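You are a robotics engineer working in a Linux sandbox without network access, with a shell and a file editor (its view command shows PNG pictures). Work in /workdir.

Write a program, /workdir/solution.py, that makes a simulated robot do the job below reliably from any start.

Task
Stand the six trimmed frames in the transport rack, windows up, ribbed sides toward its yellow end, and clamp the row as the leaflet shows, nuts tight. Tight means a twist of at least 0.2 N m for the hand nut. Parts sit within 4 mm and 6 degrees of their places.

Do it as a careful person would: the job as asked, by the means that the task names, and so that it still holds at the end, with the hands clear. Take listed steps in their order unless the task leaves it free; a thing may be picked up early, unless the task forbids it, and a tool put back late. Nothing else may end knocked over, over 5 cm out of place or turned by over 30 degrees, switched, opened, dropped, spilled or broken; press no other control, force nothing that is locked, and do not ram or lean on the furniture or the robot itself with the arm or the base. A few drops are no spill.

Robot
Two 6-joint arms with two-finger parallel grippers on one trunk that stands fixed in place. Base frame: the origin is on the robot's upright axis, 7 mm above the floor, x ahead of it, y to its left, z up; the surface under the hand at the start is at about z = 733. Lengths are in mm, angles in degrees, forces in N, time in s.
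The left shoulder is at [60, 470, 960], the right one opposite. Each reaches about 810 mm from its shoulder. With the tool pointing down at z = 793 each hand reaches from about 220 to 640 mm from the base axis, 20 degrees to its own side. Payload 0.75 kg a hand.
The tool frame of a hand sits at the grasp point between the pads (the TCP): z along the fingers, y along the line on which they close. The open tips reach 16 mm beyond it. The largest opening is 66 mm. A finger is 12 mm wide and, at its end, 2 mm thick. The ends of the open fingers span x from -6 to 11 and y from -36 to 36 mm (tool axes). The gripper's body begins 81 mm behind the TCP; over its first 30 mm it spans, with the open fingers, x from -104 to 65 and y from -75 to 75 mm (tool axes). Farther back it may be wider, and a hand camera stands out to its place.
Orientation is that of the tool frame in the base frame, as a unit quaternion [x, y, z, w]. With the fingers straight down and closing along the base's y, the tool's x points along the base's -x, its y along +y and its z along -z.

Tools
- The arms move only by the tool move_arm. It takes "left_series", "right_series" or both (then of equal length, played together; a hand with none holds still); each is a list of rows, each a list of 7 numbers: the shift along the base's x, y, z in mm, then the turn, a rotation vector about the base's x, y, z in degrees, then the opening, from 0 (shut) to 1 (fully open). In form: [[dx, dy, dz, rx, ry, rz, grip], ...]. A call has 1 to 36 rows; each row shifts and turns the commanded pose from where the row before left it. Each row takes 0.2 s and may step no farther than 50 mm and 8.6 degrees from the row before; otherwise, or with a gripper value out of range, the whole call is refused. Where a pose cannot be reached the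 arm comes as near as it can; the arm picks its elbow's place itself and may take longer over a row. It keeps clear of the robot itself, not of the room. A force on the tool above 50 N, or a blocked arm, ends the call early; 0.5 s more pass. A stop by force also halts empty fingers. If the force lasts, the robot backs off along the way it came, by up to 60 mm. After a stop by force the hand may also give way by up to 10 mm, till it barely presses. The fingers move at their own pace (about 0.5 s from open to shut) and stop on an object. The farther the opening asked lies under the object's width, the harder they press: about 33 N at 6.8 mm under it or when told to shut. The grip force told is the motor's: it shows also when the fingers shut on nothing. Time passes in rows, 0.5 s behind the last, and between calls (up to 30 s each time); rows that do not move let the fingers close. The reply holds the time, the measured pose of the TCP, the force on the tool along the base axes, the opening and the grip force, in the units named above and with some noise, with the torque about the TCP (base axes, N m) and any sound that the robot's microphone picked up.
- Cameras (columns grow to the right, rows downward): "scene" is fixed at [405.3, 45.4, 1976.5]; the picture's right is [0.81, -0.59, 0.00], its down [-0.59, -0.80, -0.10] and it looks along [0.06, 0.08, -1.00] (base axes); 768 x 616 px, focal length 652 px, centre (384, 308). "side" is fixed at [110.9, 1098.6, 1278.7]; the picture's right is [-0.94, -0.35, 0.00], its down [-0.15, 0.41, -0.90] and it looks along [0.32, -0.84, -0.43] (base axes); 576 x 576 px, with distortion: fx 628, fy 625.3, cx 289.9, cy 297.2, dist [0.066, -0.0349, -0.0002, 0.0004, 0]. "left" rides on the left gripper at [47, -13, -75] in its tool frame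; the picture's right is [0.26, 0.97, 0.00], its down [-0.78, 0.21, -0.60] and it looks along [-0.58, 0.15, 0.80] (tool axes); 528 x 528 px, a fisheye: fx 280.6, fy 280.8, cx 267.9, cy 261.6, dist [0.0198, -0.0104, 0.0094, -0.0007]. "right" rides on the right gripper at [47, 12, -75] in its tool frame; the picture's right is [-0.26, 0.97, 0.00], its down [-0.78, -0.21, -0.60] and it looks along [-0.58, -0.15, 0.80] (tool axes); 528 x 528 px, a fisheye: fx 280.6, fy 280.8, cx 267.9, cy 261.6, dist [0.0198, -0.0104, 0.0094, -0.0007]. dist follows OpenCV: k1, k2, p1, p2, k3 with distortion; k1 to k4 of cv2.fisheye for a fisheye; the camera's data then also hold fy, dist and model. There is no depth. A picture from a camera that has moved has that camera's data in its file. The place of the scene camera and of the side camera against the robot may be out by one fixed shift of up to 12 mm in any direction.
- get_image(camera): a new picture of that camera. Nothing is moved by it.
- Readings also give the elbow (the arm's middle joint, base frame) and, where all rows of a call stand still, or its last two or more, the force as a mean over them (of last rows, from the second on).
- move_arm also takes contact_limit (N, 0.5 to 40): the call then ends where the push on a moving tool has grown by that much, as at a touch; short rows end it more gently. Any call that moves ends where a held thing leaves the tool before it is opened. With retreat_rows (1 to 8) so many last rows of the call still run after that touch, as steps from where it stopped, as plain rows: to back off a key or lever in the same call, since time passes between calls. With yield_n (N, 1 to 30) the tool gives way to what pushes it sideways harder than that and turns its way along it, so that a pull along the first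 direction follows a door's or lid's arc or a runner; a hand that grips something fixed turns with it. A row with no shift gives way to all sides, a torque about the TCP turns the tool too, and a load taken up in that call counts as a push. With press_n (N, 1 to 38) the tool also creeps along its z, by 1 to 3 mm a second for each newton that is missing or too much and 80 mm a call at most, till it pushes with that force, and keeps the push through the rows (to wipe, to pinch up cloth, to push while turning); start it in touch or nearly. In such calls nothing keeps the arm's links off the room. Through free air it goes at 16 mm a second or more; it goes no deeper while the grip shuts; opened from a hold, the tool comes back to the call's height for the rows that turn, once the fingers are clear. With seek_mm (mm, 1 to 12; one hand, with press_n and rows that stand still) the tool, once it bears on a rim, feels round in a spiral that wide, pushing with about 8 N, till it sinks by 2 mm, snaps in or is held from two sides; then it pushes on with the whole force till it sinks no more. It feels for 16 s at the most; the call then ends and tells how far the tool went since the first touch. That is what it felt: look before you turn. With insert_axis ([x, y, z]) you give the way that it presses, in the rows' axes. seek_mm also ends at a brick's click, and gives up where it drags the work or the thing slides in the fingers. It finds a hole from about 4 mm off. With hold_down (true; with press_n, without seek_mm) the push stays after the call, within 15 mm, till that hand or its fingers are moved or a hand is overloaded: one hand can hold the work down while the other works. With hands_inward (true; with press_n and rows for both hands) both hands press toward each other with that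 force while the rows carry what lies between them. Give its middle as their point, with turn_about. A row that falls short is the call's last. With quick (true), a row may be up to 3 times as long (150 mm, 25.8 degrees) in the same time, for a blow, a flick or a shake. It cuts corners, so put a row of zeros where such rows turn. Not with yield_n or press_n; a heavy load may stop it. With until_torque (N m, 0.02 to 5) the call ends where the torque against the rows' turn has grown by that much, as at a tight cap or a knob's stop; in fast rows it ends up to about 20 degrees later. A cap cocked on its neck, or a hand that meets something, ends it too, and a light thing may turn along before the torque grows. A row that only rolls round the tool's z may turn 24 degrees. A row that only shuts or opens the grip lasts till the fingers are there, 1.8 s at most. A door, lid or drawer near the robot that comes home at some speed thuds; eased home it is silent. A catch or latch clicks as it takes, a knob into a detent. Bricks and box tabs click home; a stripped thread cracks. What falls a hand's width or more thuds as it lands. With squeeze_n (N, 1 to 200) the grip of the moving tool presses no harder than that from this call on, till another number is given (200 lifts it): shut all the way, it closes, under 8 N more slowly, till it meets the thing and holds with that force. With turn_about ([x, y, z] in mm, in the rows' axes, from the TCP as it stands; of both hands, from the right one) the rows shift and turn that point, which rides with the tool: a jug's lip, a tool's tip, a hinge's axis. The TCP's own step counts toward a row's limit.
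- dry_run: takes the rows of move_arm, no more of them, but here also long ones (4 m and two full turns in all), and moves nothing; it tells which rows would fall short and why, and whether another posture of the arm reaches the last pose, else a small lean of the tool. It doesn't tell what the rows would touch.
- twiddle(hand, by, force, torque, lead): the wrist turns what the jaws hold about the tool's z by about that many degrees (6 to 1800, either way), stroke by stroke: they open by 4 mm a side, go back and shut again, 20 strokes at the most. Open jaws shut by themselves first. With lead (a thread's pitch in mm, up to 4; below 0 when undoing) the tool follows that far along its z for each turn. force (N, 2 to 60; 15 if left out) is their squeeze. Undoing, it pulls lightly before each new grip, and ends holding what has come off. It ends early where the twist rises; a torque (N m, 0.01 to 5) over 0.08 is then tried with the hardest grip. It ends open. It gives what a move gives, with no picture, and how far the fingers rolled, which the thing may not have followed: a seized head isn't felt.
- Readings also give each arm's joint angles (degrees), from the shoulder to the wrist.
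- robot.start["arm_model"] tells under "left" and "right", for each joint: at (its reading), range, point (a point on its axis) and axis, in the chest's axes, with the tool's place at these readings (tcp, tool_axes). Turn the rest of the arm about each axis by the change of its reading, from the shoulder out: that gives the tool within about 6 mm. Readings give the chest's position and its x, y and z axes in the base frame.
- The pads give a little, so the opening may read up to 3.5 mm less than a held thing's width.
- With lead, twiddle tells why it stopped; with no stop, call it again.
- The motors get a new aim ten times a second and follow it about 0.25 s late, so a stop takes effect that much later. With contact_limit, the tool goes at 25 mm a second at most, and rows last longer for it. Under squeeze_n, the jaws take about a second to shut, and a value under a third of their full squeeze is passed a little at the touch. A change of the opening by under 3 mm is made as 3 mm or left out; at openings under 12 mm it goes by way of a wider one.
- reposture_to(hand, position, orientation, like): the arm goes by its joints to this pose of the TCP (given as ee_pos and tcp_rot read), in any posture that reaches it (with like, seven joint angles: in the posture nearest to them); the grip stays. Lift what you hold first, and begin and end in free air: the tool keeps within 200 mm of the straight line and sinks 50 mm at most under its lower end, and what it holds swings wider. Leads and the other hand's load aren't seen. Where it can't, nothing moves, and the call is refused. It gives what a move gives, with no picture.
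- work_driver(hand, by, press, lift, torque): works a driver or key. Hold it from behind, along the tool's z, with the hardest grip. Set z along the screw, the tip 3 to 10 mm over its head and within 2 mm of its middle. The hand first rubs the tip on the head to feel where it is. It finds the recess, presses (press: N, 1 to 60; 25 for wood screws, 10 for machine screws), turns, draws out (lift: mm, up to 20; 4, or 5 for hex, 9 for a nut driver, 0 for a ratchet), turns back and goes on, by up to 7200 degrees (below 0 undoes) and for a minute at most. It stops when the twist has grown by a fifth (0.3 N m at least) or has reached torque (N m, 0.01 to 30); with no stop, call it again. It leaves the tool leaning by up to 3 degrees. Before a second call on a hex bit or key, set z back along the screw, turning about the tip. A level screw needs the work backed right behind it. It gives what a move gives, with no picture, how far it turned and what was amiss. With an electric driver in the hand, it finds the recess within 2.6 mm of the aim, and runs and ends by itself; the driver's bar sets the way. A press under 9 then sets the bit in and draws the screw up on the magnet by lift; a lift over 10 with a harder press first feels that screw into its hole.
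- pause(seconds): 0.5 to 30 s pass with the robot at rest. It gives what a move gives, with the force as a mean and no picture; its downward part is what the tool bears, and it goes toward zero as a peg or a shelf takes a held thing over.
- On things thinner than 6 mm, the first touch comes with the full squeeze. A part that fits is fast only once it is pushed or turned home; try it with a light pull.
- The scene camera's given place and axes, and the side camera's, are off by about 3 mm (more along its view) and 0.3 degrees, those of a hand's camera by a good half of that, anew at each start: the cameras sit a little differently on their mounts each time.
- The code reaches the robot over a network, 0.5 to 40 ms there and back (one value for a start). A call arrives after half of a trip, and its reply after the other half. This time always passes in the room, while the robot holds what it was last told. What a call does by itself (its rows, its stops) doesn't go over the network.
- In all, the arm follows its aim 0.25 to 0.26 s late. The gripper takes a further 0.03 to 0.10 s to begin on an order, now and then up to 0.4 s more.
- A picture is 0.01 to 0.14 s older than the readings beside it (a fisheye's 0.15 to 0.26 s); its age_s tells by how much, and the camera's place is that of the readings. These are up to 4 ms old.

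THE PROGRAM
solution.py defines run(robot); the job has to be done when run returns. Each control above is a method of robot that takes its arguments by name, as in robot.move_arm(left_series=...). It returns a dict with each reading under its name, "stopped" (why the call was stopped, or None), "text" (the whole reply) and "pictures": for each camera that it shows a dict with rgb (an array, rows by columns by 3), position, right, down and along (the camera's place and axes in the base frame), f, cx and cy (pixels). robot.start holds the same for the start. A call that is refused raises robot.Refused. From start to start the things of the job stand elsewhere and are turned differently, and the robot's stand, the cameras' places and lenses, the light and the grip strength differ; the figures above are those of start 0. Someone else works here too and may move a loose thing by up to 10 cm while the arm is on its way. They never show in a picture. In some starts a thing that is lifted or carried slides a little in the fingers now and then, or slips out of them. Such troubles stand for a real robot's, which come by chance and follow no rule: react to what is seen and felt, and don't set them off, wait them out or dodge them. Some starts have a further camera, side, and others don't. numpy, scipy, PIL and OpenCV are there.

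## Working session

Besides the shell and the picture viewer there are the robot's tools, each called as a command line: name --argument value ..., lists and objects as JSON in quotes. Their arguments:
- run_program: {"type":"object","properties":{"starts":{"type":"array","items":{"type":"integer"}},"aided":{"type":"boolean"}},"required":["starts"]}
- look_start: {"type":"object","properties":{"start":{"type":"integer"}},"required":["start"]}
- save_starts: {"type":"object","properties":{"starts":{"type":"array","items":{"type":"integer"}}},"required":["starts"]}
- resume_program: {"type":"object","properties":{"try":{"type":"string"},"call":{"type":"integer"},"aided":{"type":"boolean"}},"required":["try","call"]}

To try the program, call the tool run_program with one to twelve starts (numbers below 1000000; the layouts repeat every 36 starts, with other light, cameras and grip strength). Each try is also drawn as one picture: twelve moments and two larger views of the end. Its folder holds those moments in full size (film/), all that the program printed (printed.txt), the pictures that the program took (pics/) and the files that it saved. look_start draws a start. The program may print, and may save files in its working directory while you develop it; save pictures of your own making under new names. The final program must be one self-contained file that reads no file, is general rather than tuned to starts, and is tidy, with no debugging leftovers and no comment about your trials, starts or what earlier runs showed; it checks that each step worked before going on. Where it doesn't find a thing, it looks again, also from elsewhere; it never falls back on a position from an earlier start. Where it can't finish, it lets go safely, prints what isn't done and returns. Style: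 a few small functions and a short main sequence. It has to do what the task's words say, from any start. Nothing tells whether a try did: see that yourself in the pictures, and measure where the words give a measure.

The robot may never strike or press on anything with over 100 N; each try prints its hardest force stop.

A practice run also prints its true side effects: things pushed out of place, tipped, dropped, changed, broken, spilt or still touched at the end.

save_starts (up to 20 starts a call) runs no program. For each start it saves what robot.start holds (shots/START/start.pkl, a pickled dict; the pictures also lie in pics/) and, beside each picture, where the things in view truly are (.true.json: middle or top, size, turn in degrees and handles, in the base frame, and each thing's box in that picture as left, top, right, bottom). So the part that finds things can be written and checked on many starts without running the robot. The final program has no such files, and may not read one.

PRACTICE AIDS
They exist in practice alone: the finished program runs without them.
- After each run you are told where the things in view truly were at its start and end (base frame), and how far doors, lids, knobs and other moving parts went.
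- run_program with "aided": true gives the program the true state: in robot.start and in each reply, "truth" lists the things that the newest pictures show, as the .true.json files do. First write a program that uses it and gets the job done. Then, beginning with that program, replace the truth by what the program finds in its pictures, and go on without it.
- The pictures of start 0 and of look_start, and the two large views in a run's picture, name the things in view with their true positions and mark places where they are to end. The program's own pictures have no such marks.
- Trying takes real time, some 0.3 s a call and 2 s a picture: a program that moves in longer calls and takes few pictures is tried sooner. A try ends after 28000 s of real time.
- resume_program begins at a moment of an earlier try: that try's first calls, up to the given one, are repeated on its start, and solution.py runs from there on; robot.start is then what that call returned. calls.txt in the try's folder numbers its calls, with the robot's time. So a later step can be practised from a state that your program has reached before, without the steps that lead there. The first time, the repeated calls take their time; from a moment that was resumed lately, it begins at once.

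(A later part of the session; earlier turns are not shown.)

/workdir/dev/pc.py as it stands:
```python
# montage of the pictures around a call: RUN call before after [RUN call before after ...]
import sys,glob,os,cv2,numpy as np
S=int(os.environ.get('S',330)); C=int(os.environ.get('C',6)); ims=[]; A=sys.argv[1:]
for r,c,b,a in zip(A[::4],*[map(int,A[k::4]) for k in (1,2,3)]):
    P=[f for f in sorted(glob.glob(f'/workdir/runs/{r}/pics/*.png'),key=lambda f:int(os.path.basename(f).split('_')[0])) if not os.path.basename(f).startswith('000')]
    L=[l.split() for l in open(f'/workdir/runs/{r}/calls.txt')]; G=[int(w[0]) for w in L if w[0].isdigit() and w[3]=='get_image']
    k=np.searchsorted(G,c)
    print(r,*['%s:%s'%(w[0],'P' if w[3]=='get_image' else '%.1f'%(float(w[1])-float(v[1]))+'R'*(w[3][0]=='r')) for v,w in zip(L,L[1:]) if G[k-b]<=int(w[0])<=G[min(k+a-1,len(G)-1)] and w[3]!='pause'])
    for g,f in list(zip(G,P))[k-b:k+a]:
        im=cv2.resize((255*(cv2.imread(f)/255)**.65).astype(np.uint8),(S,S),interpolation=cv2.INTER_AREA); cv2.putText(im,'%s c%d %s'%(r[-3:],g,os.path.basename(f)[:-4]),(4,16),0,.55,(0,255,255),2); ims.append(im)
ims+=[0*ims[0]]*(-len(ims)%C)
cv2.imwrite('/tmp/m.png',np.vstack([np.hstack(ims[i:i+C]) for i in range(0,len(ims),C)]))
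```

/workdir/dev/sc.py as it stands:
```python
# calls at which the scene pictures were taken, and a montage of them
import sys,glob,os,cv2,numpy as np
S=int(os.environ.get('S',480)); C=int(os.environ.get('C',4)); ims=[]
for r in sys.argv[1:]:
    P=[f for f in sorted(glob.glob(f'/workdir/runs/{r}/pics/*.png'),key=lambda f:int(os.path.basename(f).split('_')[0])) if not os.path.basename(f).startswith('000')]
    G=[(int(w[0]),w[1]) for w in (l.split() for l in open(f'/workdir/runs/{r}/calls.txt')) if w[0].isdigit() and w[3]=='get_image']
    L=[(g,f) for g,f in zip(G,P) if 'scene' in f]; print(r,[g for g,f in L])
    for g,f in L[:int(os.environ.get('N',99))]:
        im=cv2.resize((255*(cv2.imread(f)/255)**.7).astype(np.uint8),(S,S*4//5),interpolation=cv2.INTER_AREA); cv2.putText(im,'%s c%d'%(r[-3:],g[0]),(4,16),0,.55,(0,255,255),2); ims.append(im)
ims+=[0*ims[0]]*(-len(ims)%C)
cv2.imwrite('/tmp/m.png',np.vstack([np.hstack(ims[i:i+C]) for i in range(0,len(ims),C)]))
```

```bash
cd /workdir && cat > /tmp/chk2.py <<'E'
import numpy as np
D={569:"491 43|488 44 836 -100|501 148 829 -10,493 107 829 -10,485 65 829 -10,478 24 829 -10,463 -58 829 -10,469 -16 829 -11|512 181 799 79,464 -92 799 -100|458 -121 833 0,518 209 833 0|489 44 913 -100|458 -121 929 0,518 210 929 0",
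570:"540 69|535 62 833 -66|487 155 826 24,503 117 826 24,521 79 826 24,538 41 826 24,555 3 826 24,572 -35 826 24|478 188 796 114,593 -63 796 -66|603 -92 829 0,466 216 829 0|534 62 909 -66|466 215 925 0,604 -91 925 0",
571:"530 -38|526 -38 833 80|530 -61 826 170,537 -20 826 170,544 22 826 170,552 64 826 170,524 -101 826 170,516 -142 826 170|550 98 796 80,503 -175 796 -99|555 127 829 0,497 -203 829 0|527 -38 909 -100|554 127 925 0,497 -204 925 0",
572:"573 -14|563 -12 843 -80|539 90 836 10,546 49 836 10,554 7 836 10,562 -34 836 10,576 -117 836 10,569 -75 836 10|538 124 806 100,588 -149 806 -80|593 -178 839 0,534 153 839 0|563 -12 919 -80|593 -178 935 0,534 153 935 0",
573:"589 53|574 48 829 -84|557 152 822 6,561 110 822 6,566 68 822 6,570 27 822 6,580 -56 822 6,575 -14 822 6|560 186 792 96,590 -89 792 -84|593 -119 825 0,555 215 825 0|574 47 905 -84|555 215 921 0,593 -119 921 0",
574:"569 69|569 68 838 -83|550 171 831 7,556 129 831 7,561 87 831 7,566 46 831 7,576 -36 831 7,571 6 831 7|553 206 801 97,587 -70 801 -83|590 -99 834 0,550 235 834 0|570 67 914 97|549 235 930 0,590 -99 930 0",
575:"507 42|508 42 836 -78|480 142 829 12,489 101 829 12,497 60 829 12,507 19 829 12,514 -20 829 12,524 -61 829 12|479 178 799 102,536 -94 799 -77|544 -122 833 0,473 206 833 0|508 41 913 -78|472 206 929 0,543 -122 929 0",
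577:"516 12|517 12 832 -75|483 112 825 16,494 71 825 15,506 31 825 15,516 -9 825 15,538 -91 825 15,528 -51 825 15|481 146 795 105,554 -121 795 -75|561 -150 829 0,473 174 829 0|516 13 909 105|561 -150 925 0,473 174 925 0",
578:"578 -31|551 -30 843 -93|550 75 836 -3,548 33 836 -3,546 -9 836 -3,543 -50 836 -3,541 -92 836 -3,539 -134 836 -3|559 109 806 87,544 -168 806 -93|541 -198 840 0,559 138 840 0|550 -30 920 -93|560 138 936 0,542 -197 936 0",
579:"537 -63|520 -62 826 102|532 -80 819 -168,523 -39 819 -168,515 2 819 -168,505 43 819 -168,541 -121 819 -168,550 -162 819 -168|492 74 789 102,549 -197 789 -78|484 103 822 0,554 -226 822 0|520 -61 902 -78|485 102 918 0,555 -226 918 0",
603:"489 10|487 9 832 -78|460 110 826 12,468 69 826 12,477 28 826 12,486 -13 826 12,493 -54 826 12,503 -94 826 12|458 145 796 101,517 -126 796 -78|521 -155 829 0,452 174 829 0|487 9 909 -78|452 174 925 0,522 -155 925 0",
604:"545 -41|530 -19 840 -96|534 86 833 -6,530 45 833 -6,526 3 833 -6,522 -39 833 -5,513 -122 833 -5,517 -81 833 -6|545 119 803 84,517 -158 803 -96|514 -186 836 0,547 148 836 0|530 -18 917 -96|513 -186 933 0,546 148 932 0"}
E
sed -n '/^for s,t/,$p' /tmp/chk.py >> /tmp/chk2.py; python3 /tmp/chk2.py; ls runs/066_start569/film | tr '\n' ' '; python3 dev/sc.py 066_start569 066_start571 066_start579 066_start603; cp /tmp/m.png /tmp/m1.png
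python3 - <<'E'
import cv2,glob,numpy as np
ims=[]
for r in sorted(glob.glob('/workdir/runs/066_*')):
    f=sorted(glob.glob(r+'/film/*.png'))[-1]; im=cv2.imread(f); im=cv2.resize(im,(480,384)); cv2.putText(im,r[-3:],(4,18),0,.6,(0,255,255),2); ims.append(im)
cv2.imwrite('/tmp/m2.png',np.vstack([np.hstack(ims[i:i+4]) for i in (0,4,8)]))
E
```

```text
569 rack moved  3 frames 1.8 mm 1 deg pads 1.1 tubes 1.2 bar 1.2 nut-bar [16. 16.]
570 rack moved  9 frames 1.9 mm 0 deg pads 2.2 tubes 0.9 bar 1.0 nut-bar [16. 16.]
571 rack moved  4 frames 2.1 mm 0 deg pads 1.5 tubes 0.6 bar 1.0 nut-bar [16. 16.]
572 rack moved 10 frames 2.2 mm 0 deg pads 1.5 tubes 1.0 bar 0.3 nut-bar [16. 16.]
573 rack moved 16 frames 2.3 mm 0 deg pads 1.6 tubes 1.5 bar 1.0 nut-bar [16. 16.]
574 rack moved  1 frames 1.9 mm 0 deg pads 1.6 tubes 1.5 bar 1.4 nut-bar [16. 16.]
575 rack moved  1 frames 1.8 mm 0 deg pads 1.2 tubes 1.3 bar 1.2 nut-bar [16. 16.]
577 rack moved  1 frames 1.5 mm 1 deg pads 1.3 tubes 0.9 bar 1.6 nut-bar [16. 16.]
578 rack moved 27 frames 1.0 mm 0 deg pads 1.4 tubes 1.4 bar 1.2 nut-bar [16. 16.]
579 rack moved 17 frames 1.8 mm 0 deg pads 1.2 tubes 1.3 bar 1.0 nut-bar [16. 16.]
603 rack moved  2 frames 2.0 mm 0 deg pads 1.6 tubes 1.2 bar 0.7 nut-bar [16. 16.]
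604 rack moved 27 frames 1.2 mm 1 deg pads 2.3 tubes 1.6 bar 1.2 nut-bar [16. 15.]
00_0s.png 01_100s.png 02_166s.png 03_340s.png 04_516s.png 05_883s.png 06_1088s.png 07_1433s.png 08_1773s.png 09_2420s.png 10_2824s.png 11_3196s.png 066_start569 [(5, '9.1'), (610, '1277.1')]
066_start571 [(5, '9.1'), (187, '351.4')]
066_start579 [(5, '9.3'), (365, '754.2')]
066_start603 [(5, '9.8'), (631, '1312.9')]
```

View /tmp/m1.png

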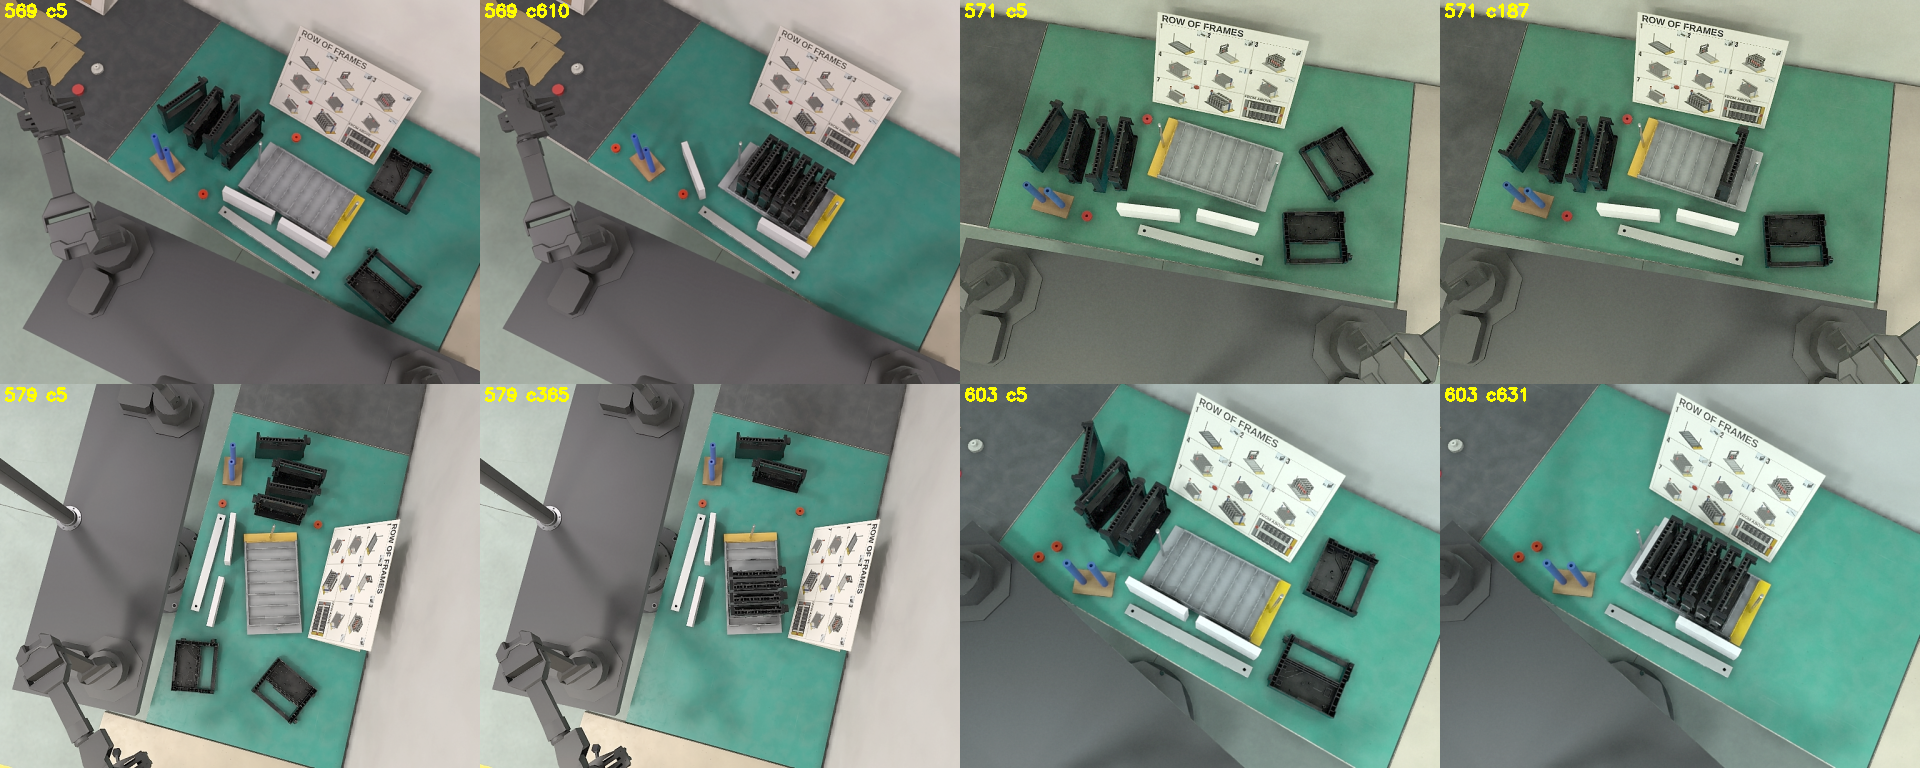

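View /tmp/m2.png

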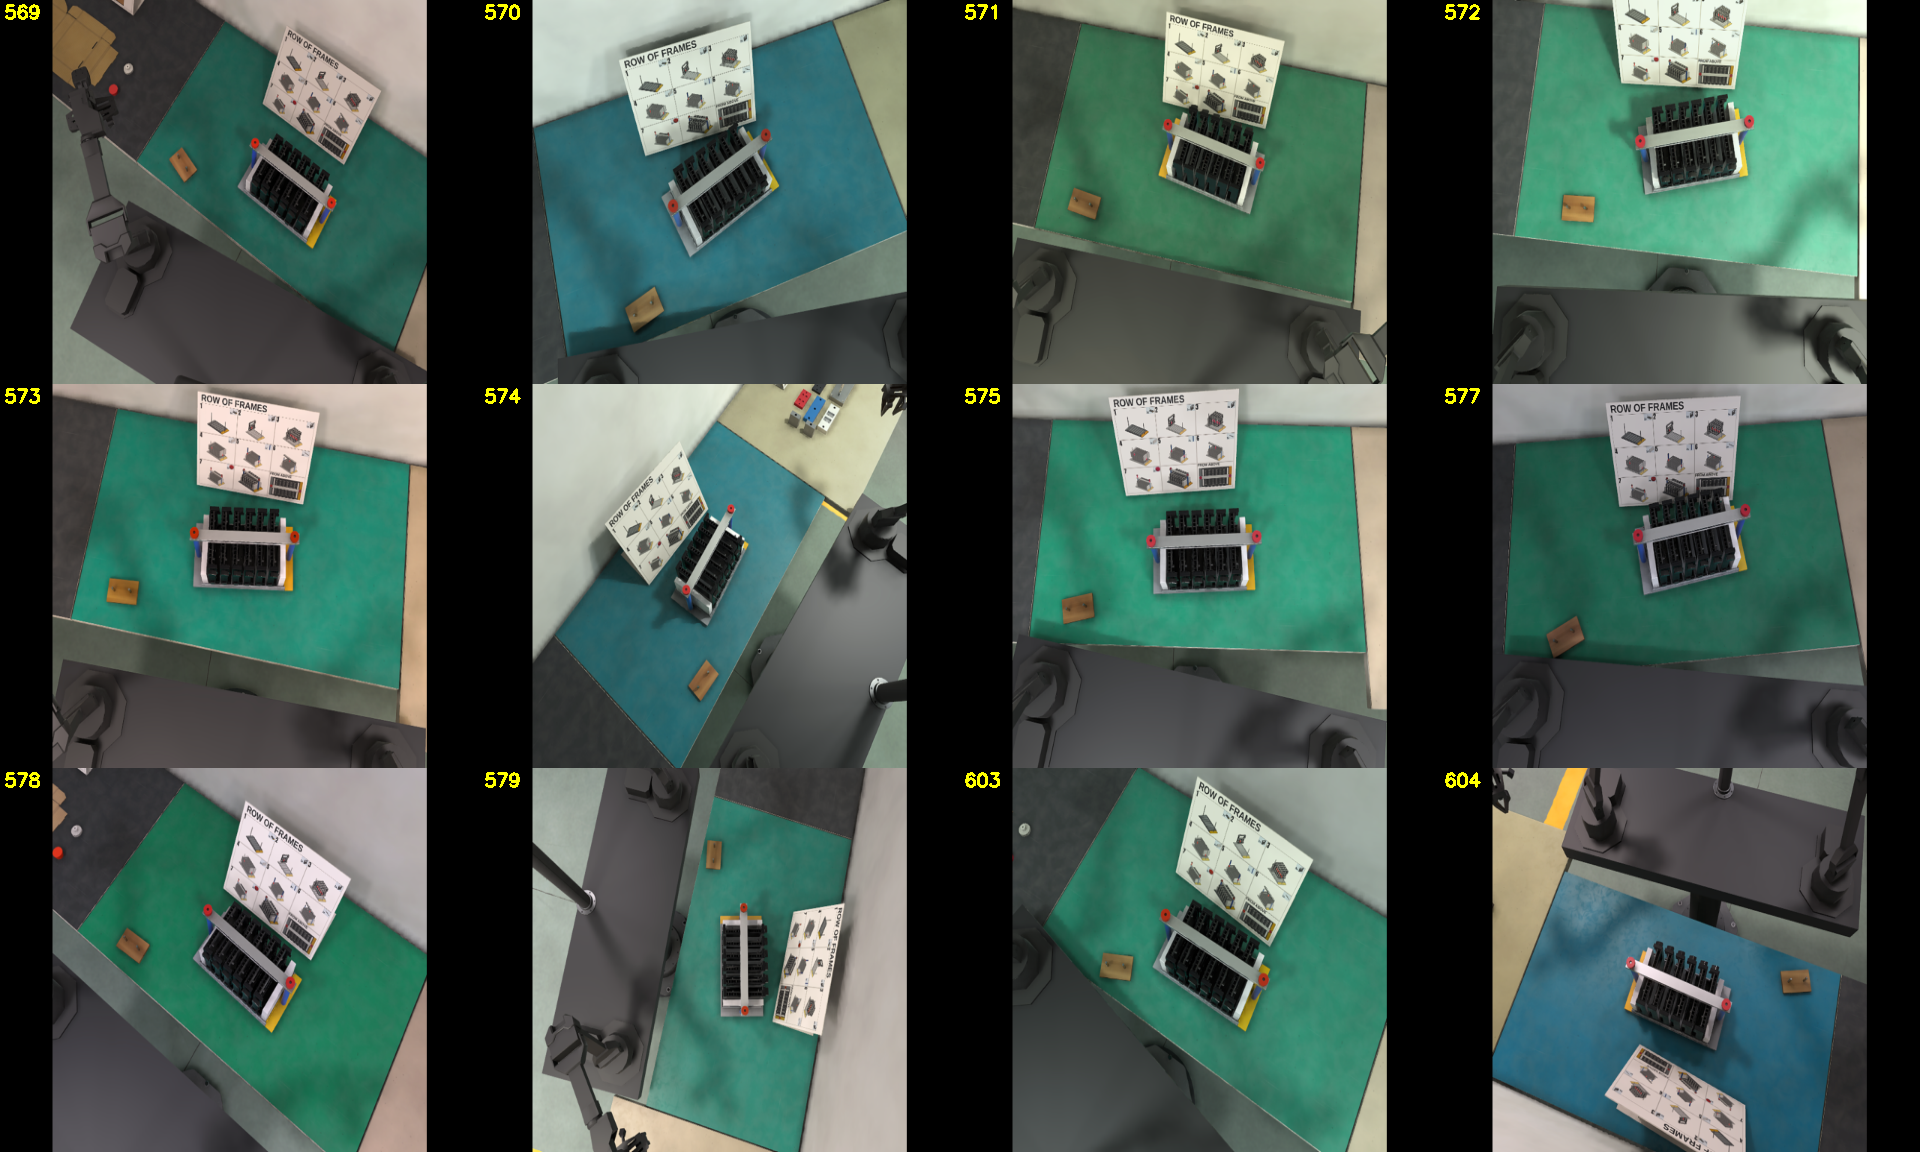

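```bash
cd /workdir && S=330 C=6 python3 dev/pc.py 066_start571 187 6 0 | cut -c1-700; cp /tmp/m.png /tmp/m1.png; S=330 C=6 python3 dev/pc.py 066_start579 365 18 0 | cut -c1-900; cmp solution.py bak/sol066.py && cmp solution.py runs/066_start569/solution.py && echo "final = tested"; grep -nE "open\(|truth|pickle|print\(|start [0-9]" solution.py; awk 'length>120' solution.py | wc -l
```

```text
066_start571 153:P 154:3.3 156:P 157:4.6 158:1.9 159:5.1 160:1.4 161:3.5 163:P 164:2.9 165:3.3 166:1.6 168:P 169:4.0 171:P 172:4.4 173:2.8 175:P
066_start579 252:P 253:5.8 254:3.8 255:1.5 257:P 258:2.5 259:2.9 261:P 262:5.3 263:5.0 264:1.3 265:2.8 267:P 268:1.8 269:1.7 270:1.6 271:2.9 273:P 274:3.7 275:1.7 276:2.5 277:5.2 278:2.9 280:P 281:2.1 282:1.1 283:1.2 284:1.7 285:1.5 286:1.1 287:2.6 288:1.1 289:1.3 290:2.9 291:1.4 292:2.9 293:4.5 294:1.9 296:P 297:2.0 298:1.5 299:1.6 300:2.9 302:P 303:7.4 304:7.7 305:7.7 306:2.1 307:2.7 308:2.2 309:5.6 311:P 312:6.0 313:1.4 315:P 317:P 318:6.2 319:1.1 320:1.1 321:1.2 322:1.1 323:1.1 324:1.1 325:2.2 326:1.5 327:3.3 328:3.5 329:7.3 330:4.9 332:P 333:3.4 334:2.7 335:1.5 336:1.5 338:P 339:6.2 340:3.5 341:1.2 343:P 344:2.8 346:P 347:2.8 348:5.2 349:1.7 351:P 352:2.9 353:1.7 354:1.5 356:P 357:2.0 358:2.3 360:P
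final = tested
1801:            print("The row is clamped.")
1804:            print("Trouble:", trouble)
1809:    print("Not done:", *[f"a {seat.kind} is not in place," for seat in empty_seats(world)], "the nuts are not tight.")
0
```

View /tmp/m1.png

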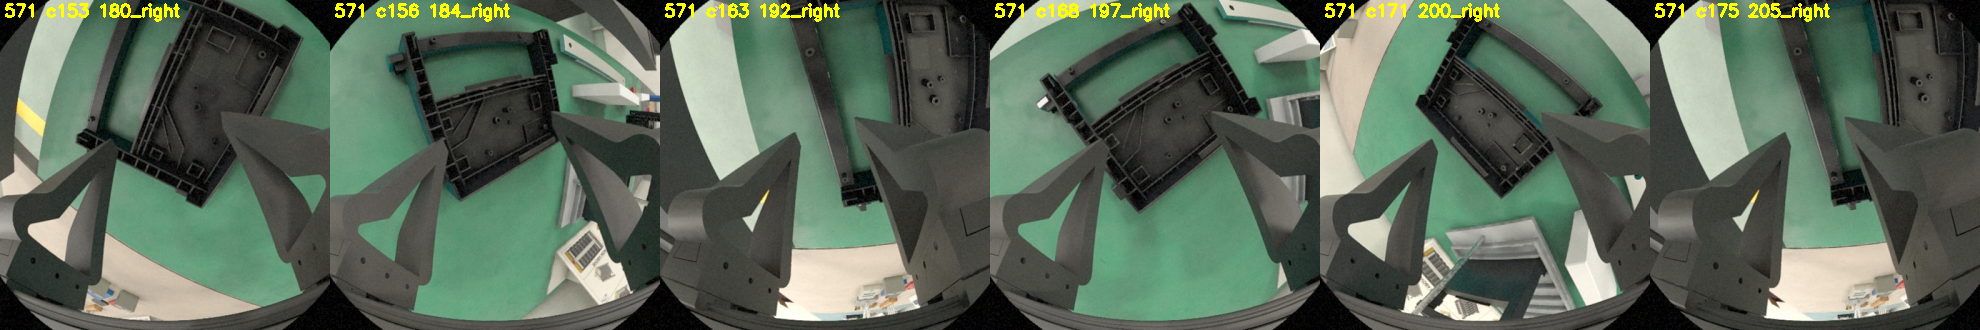

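View /tmp/m.png

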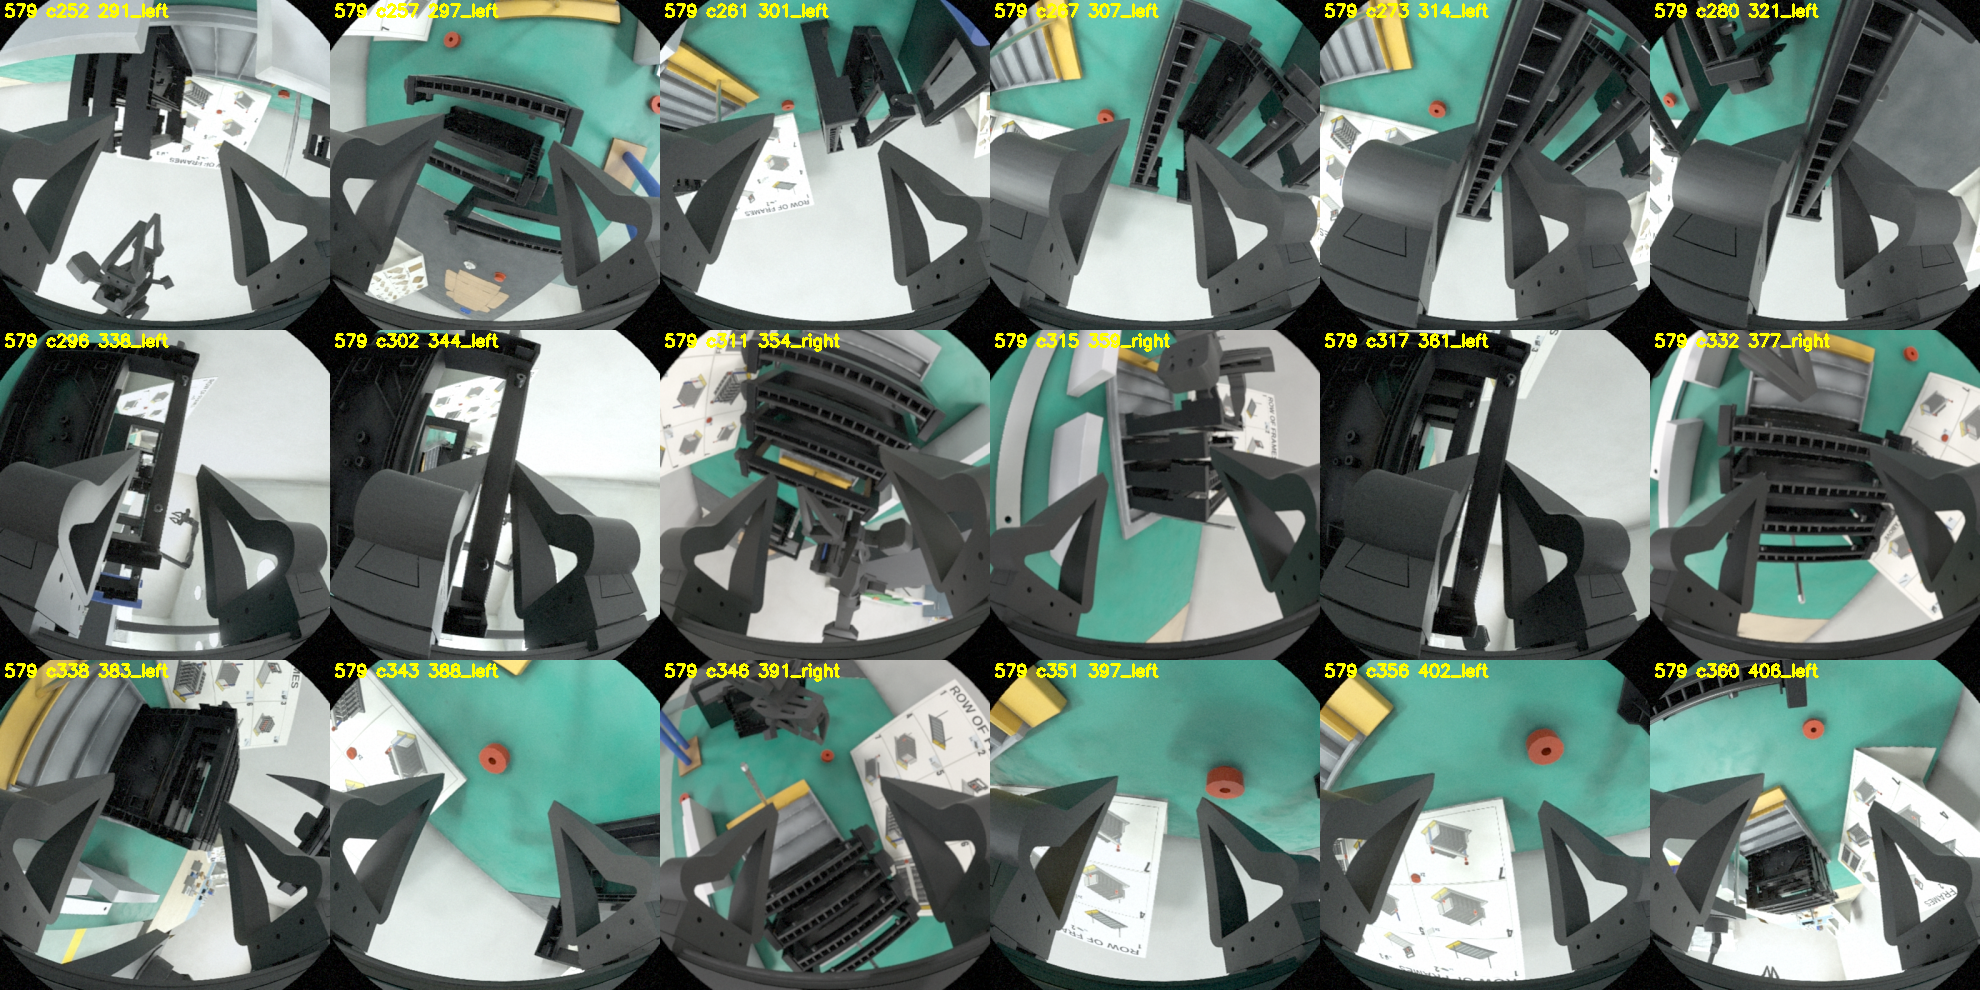

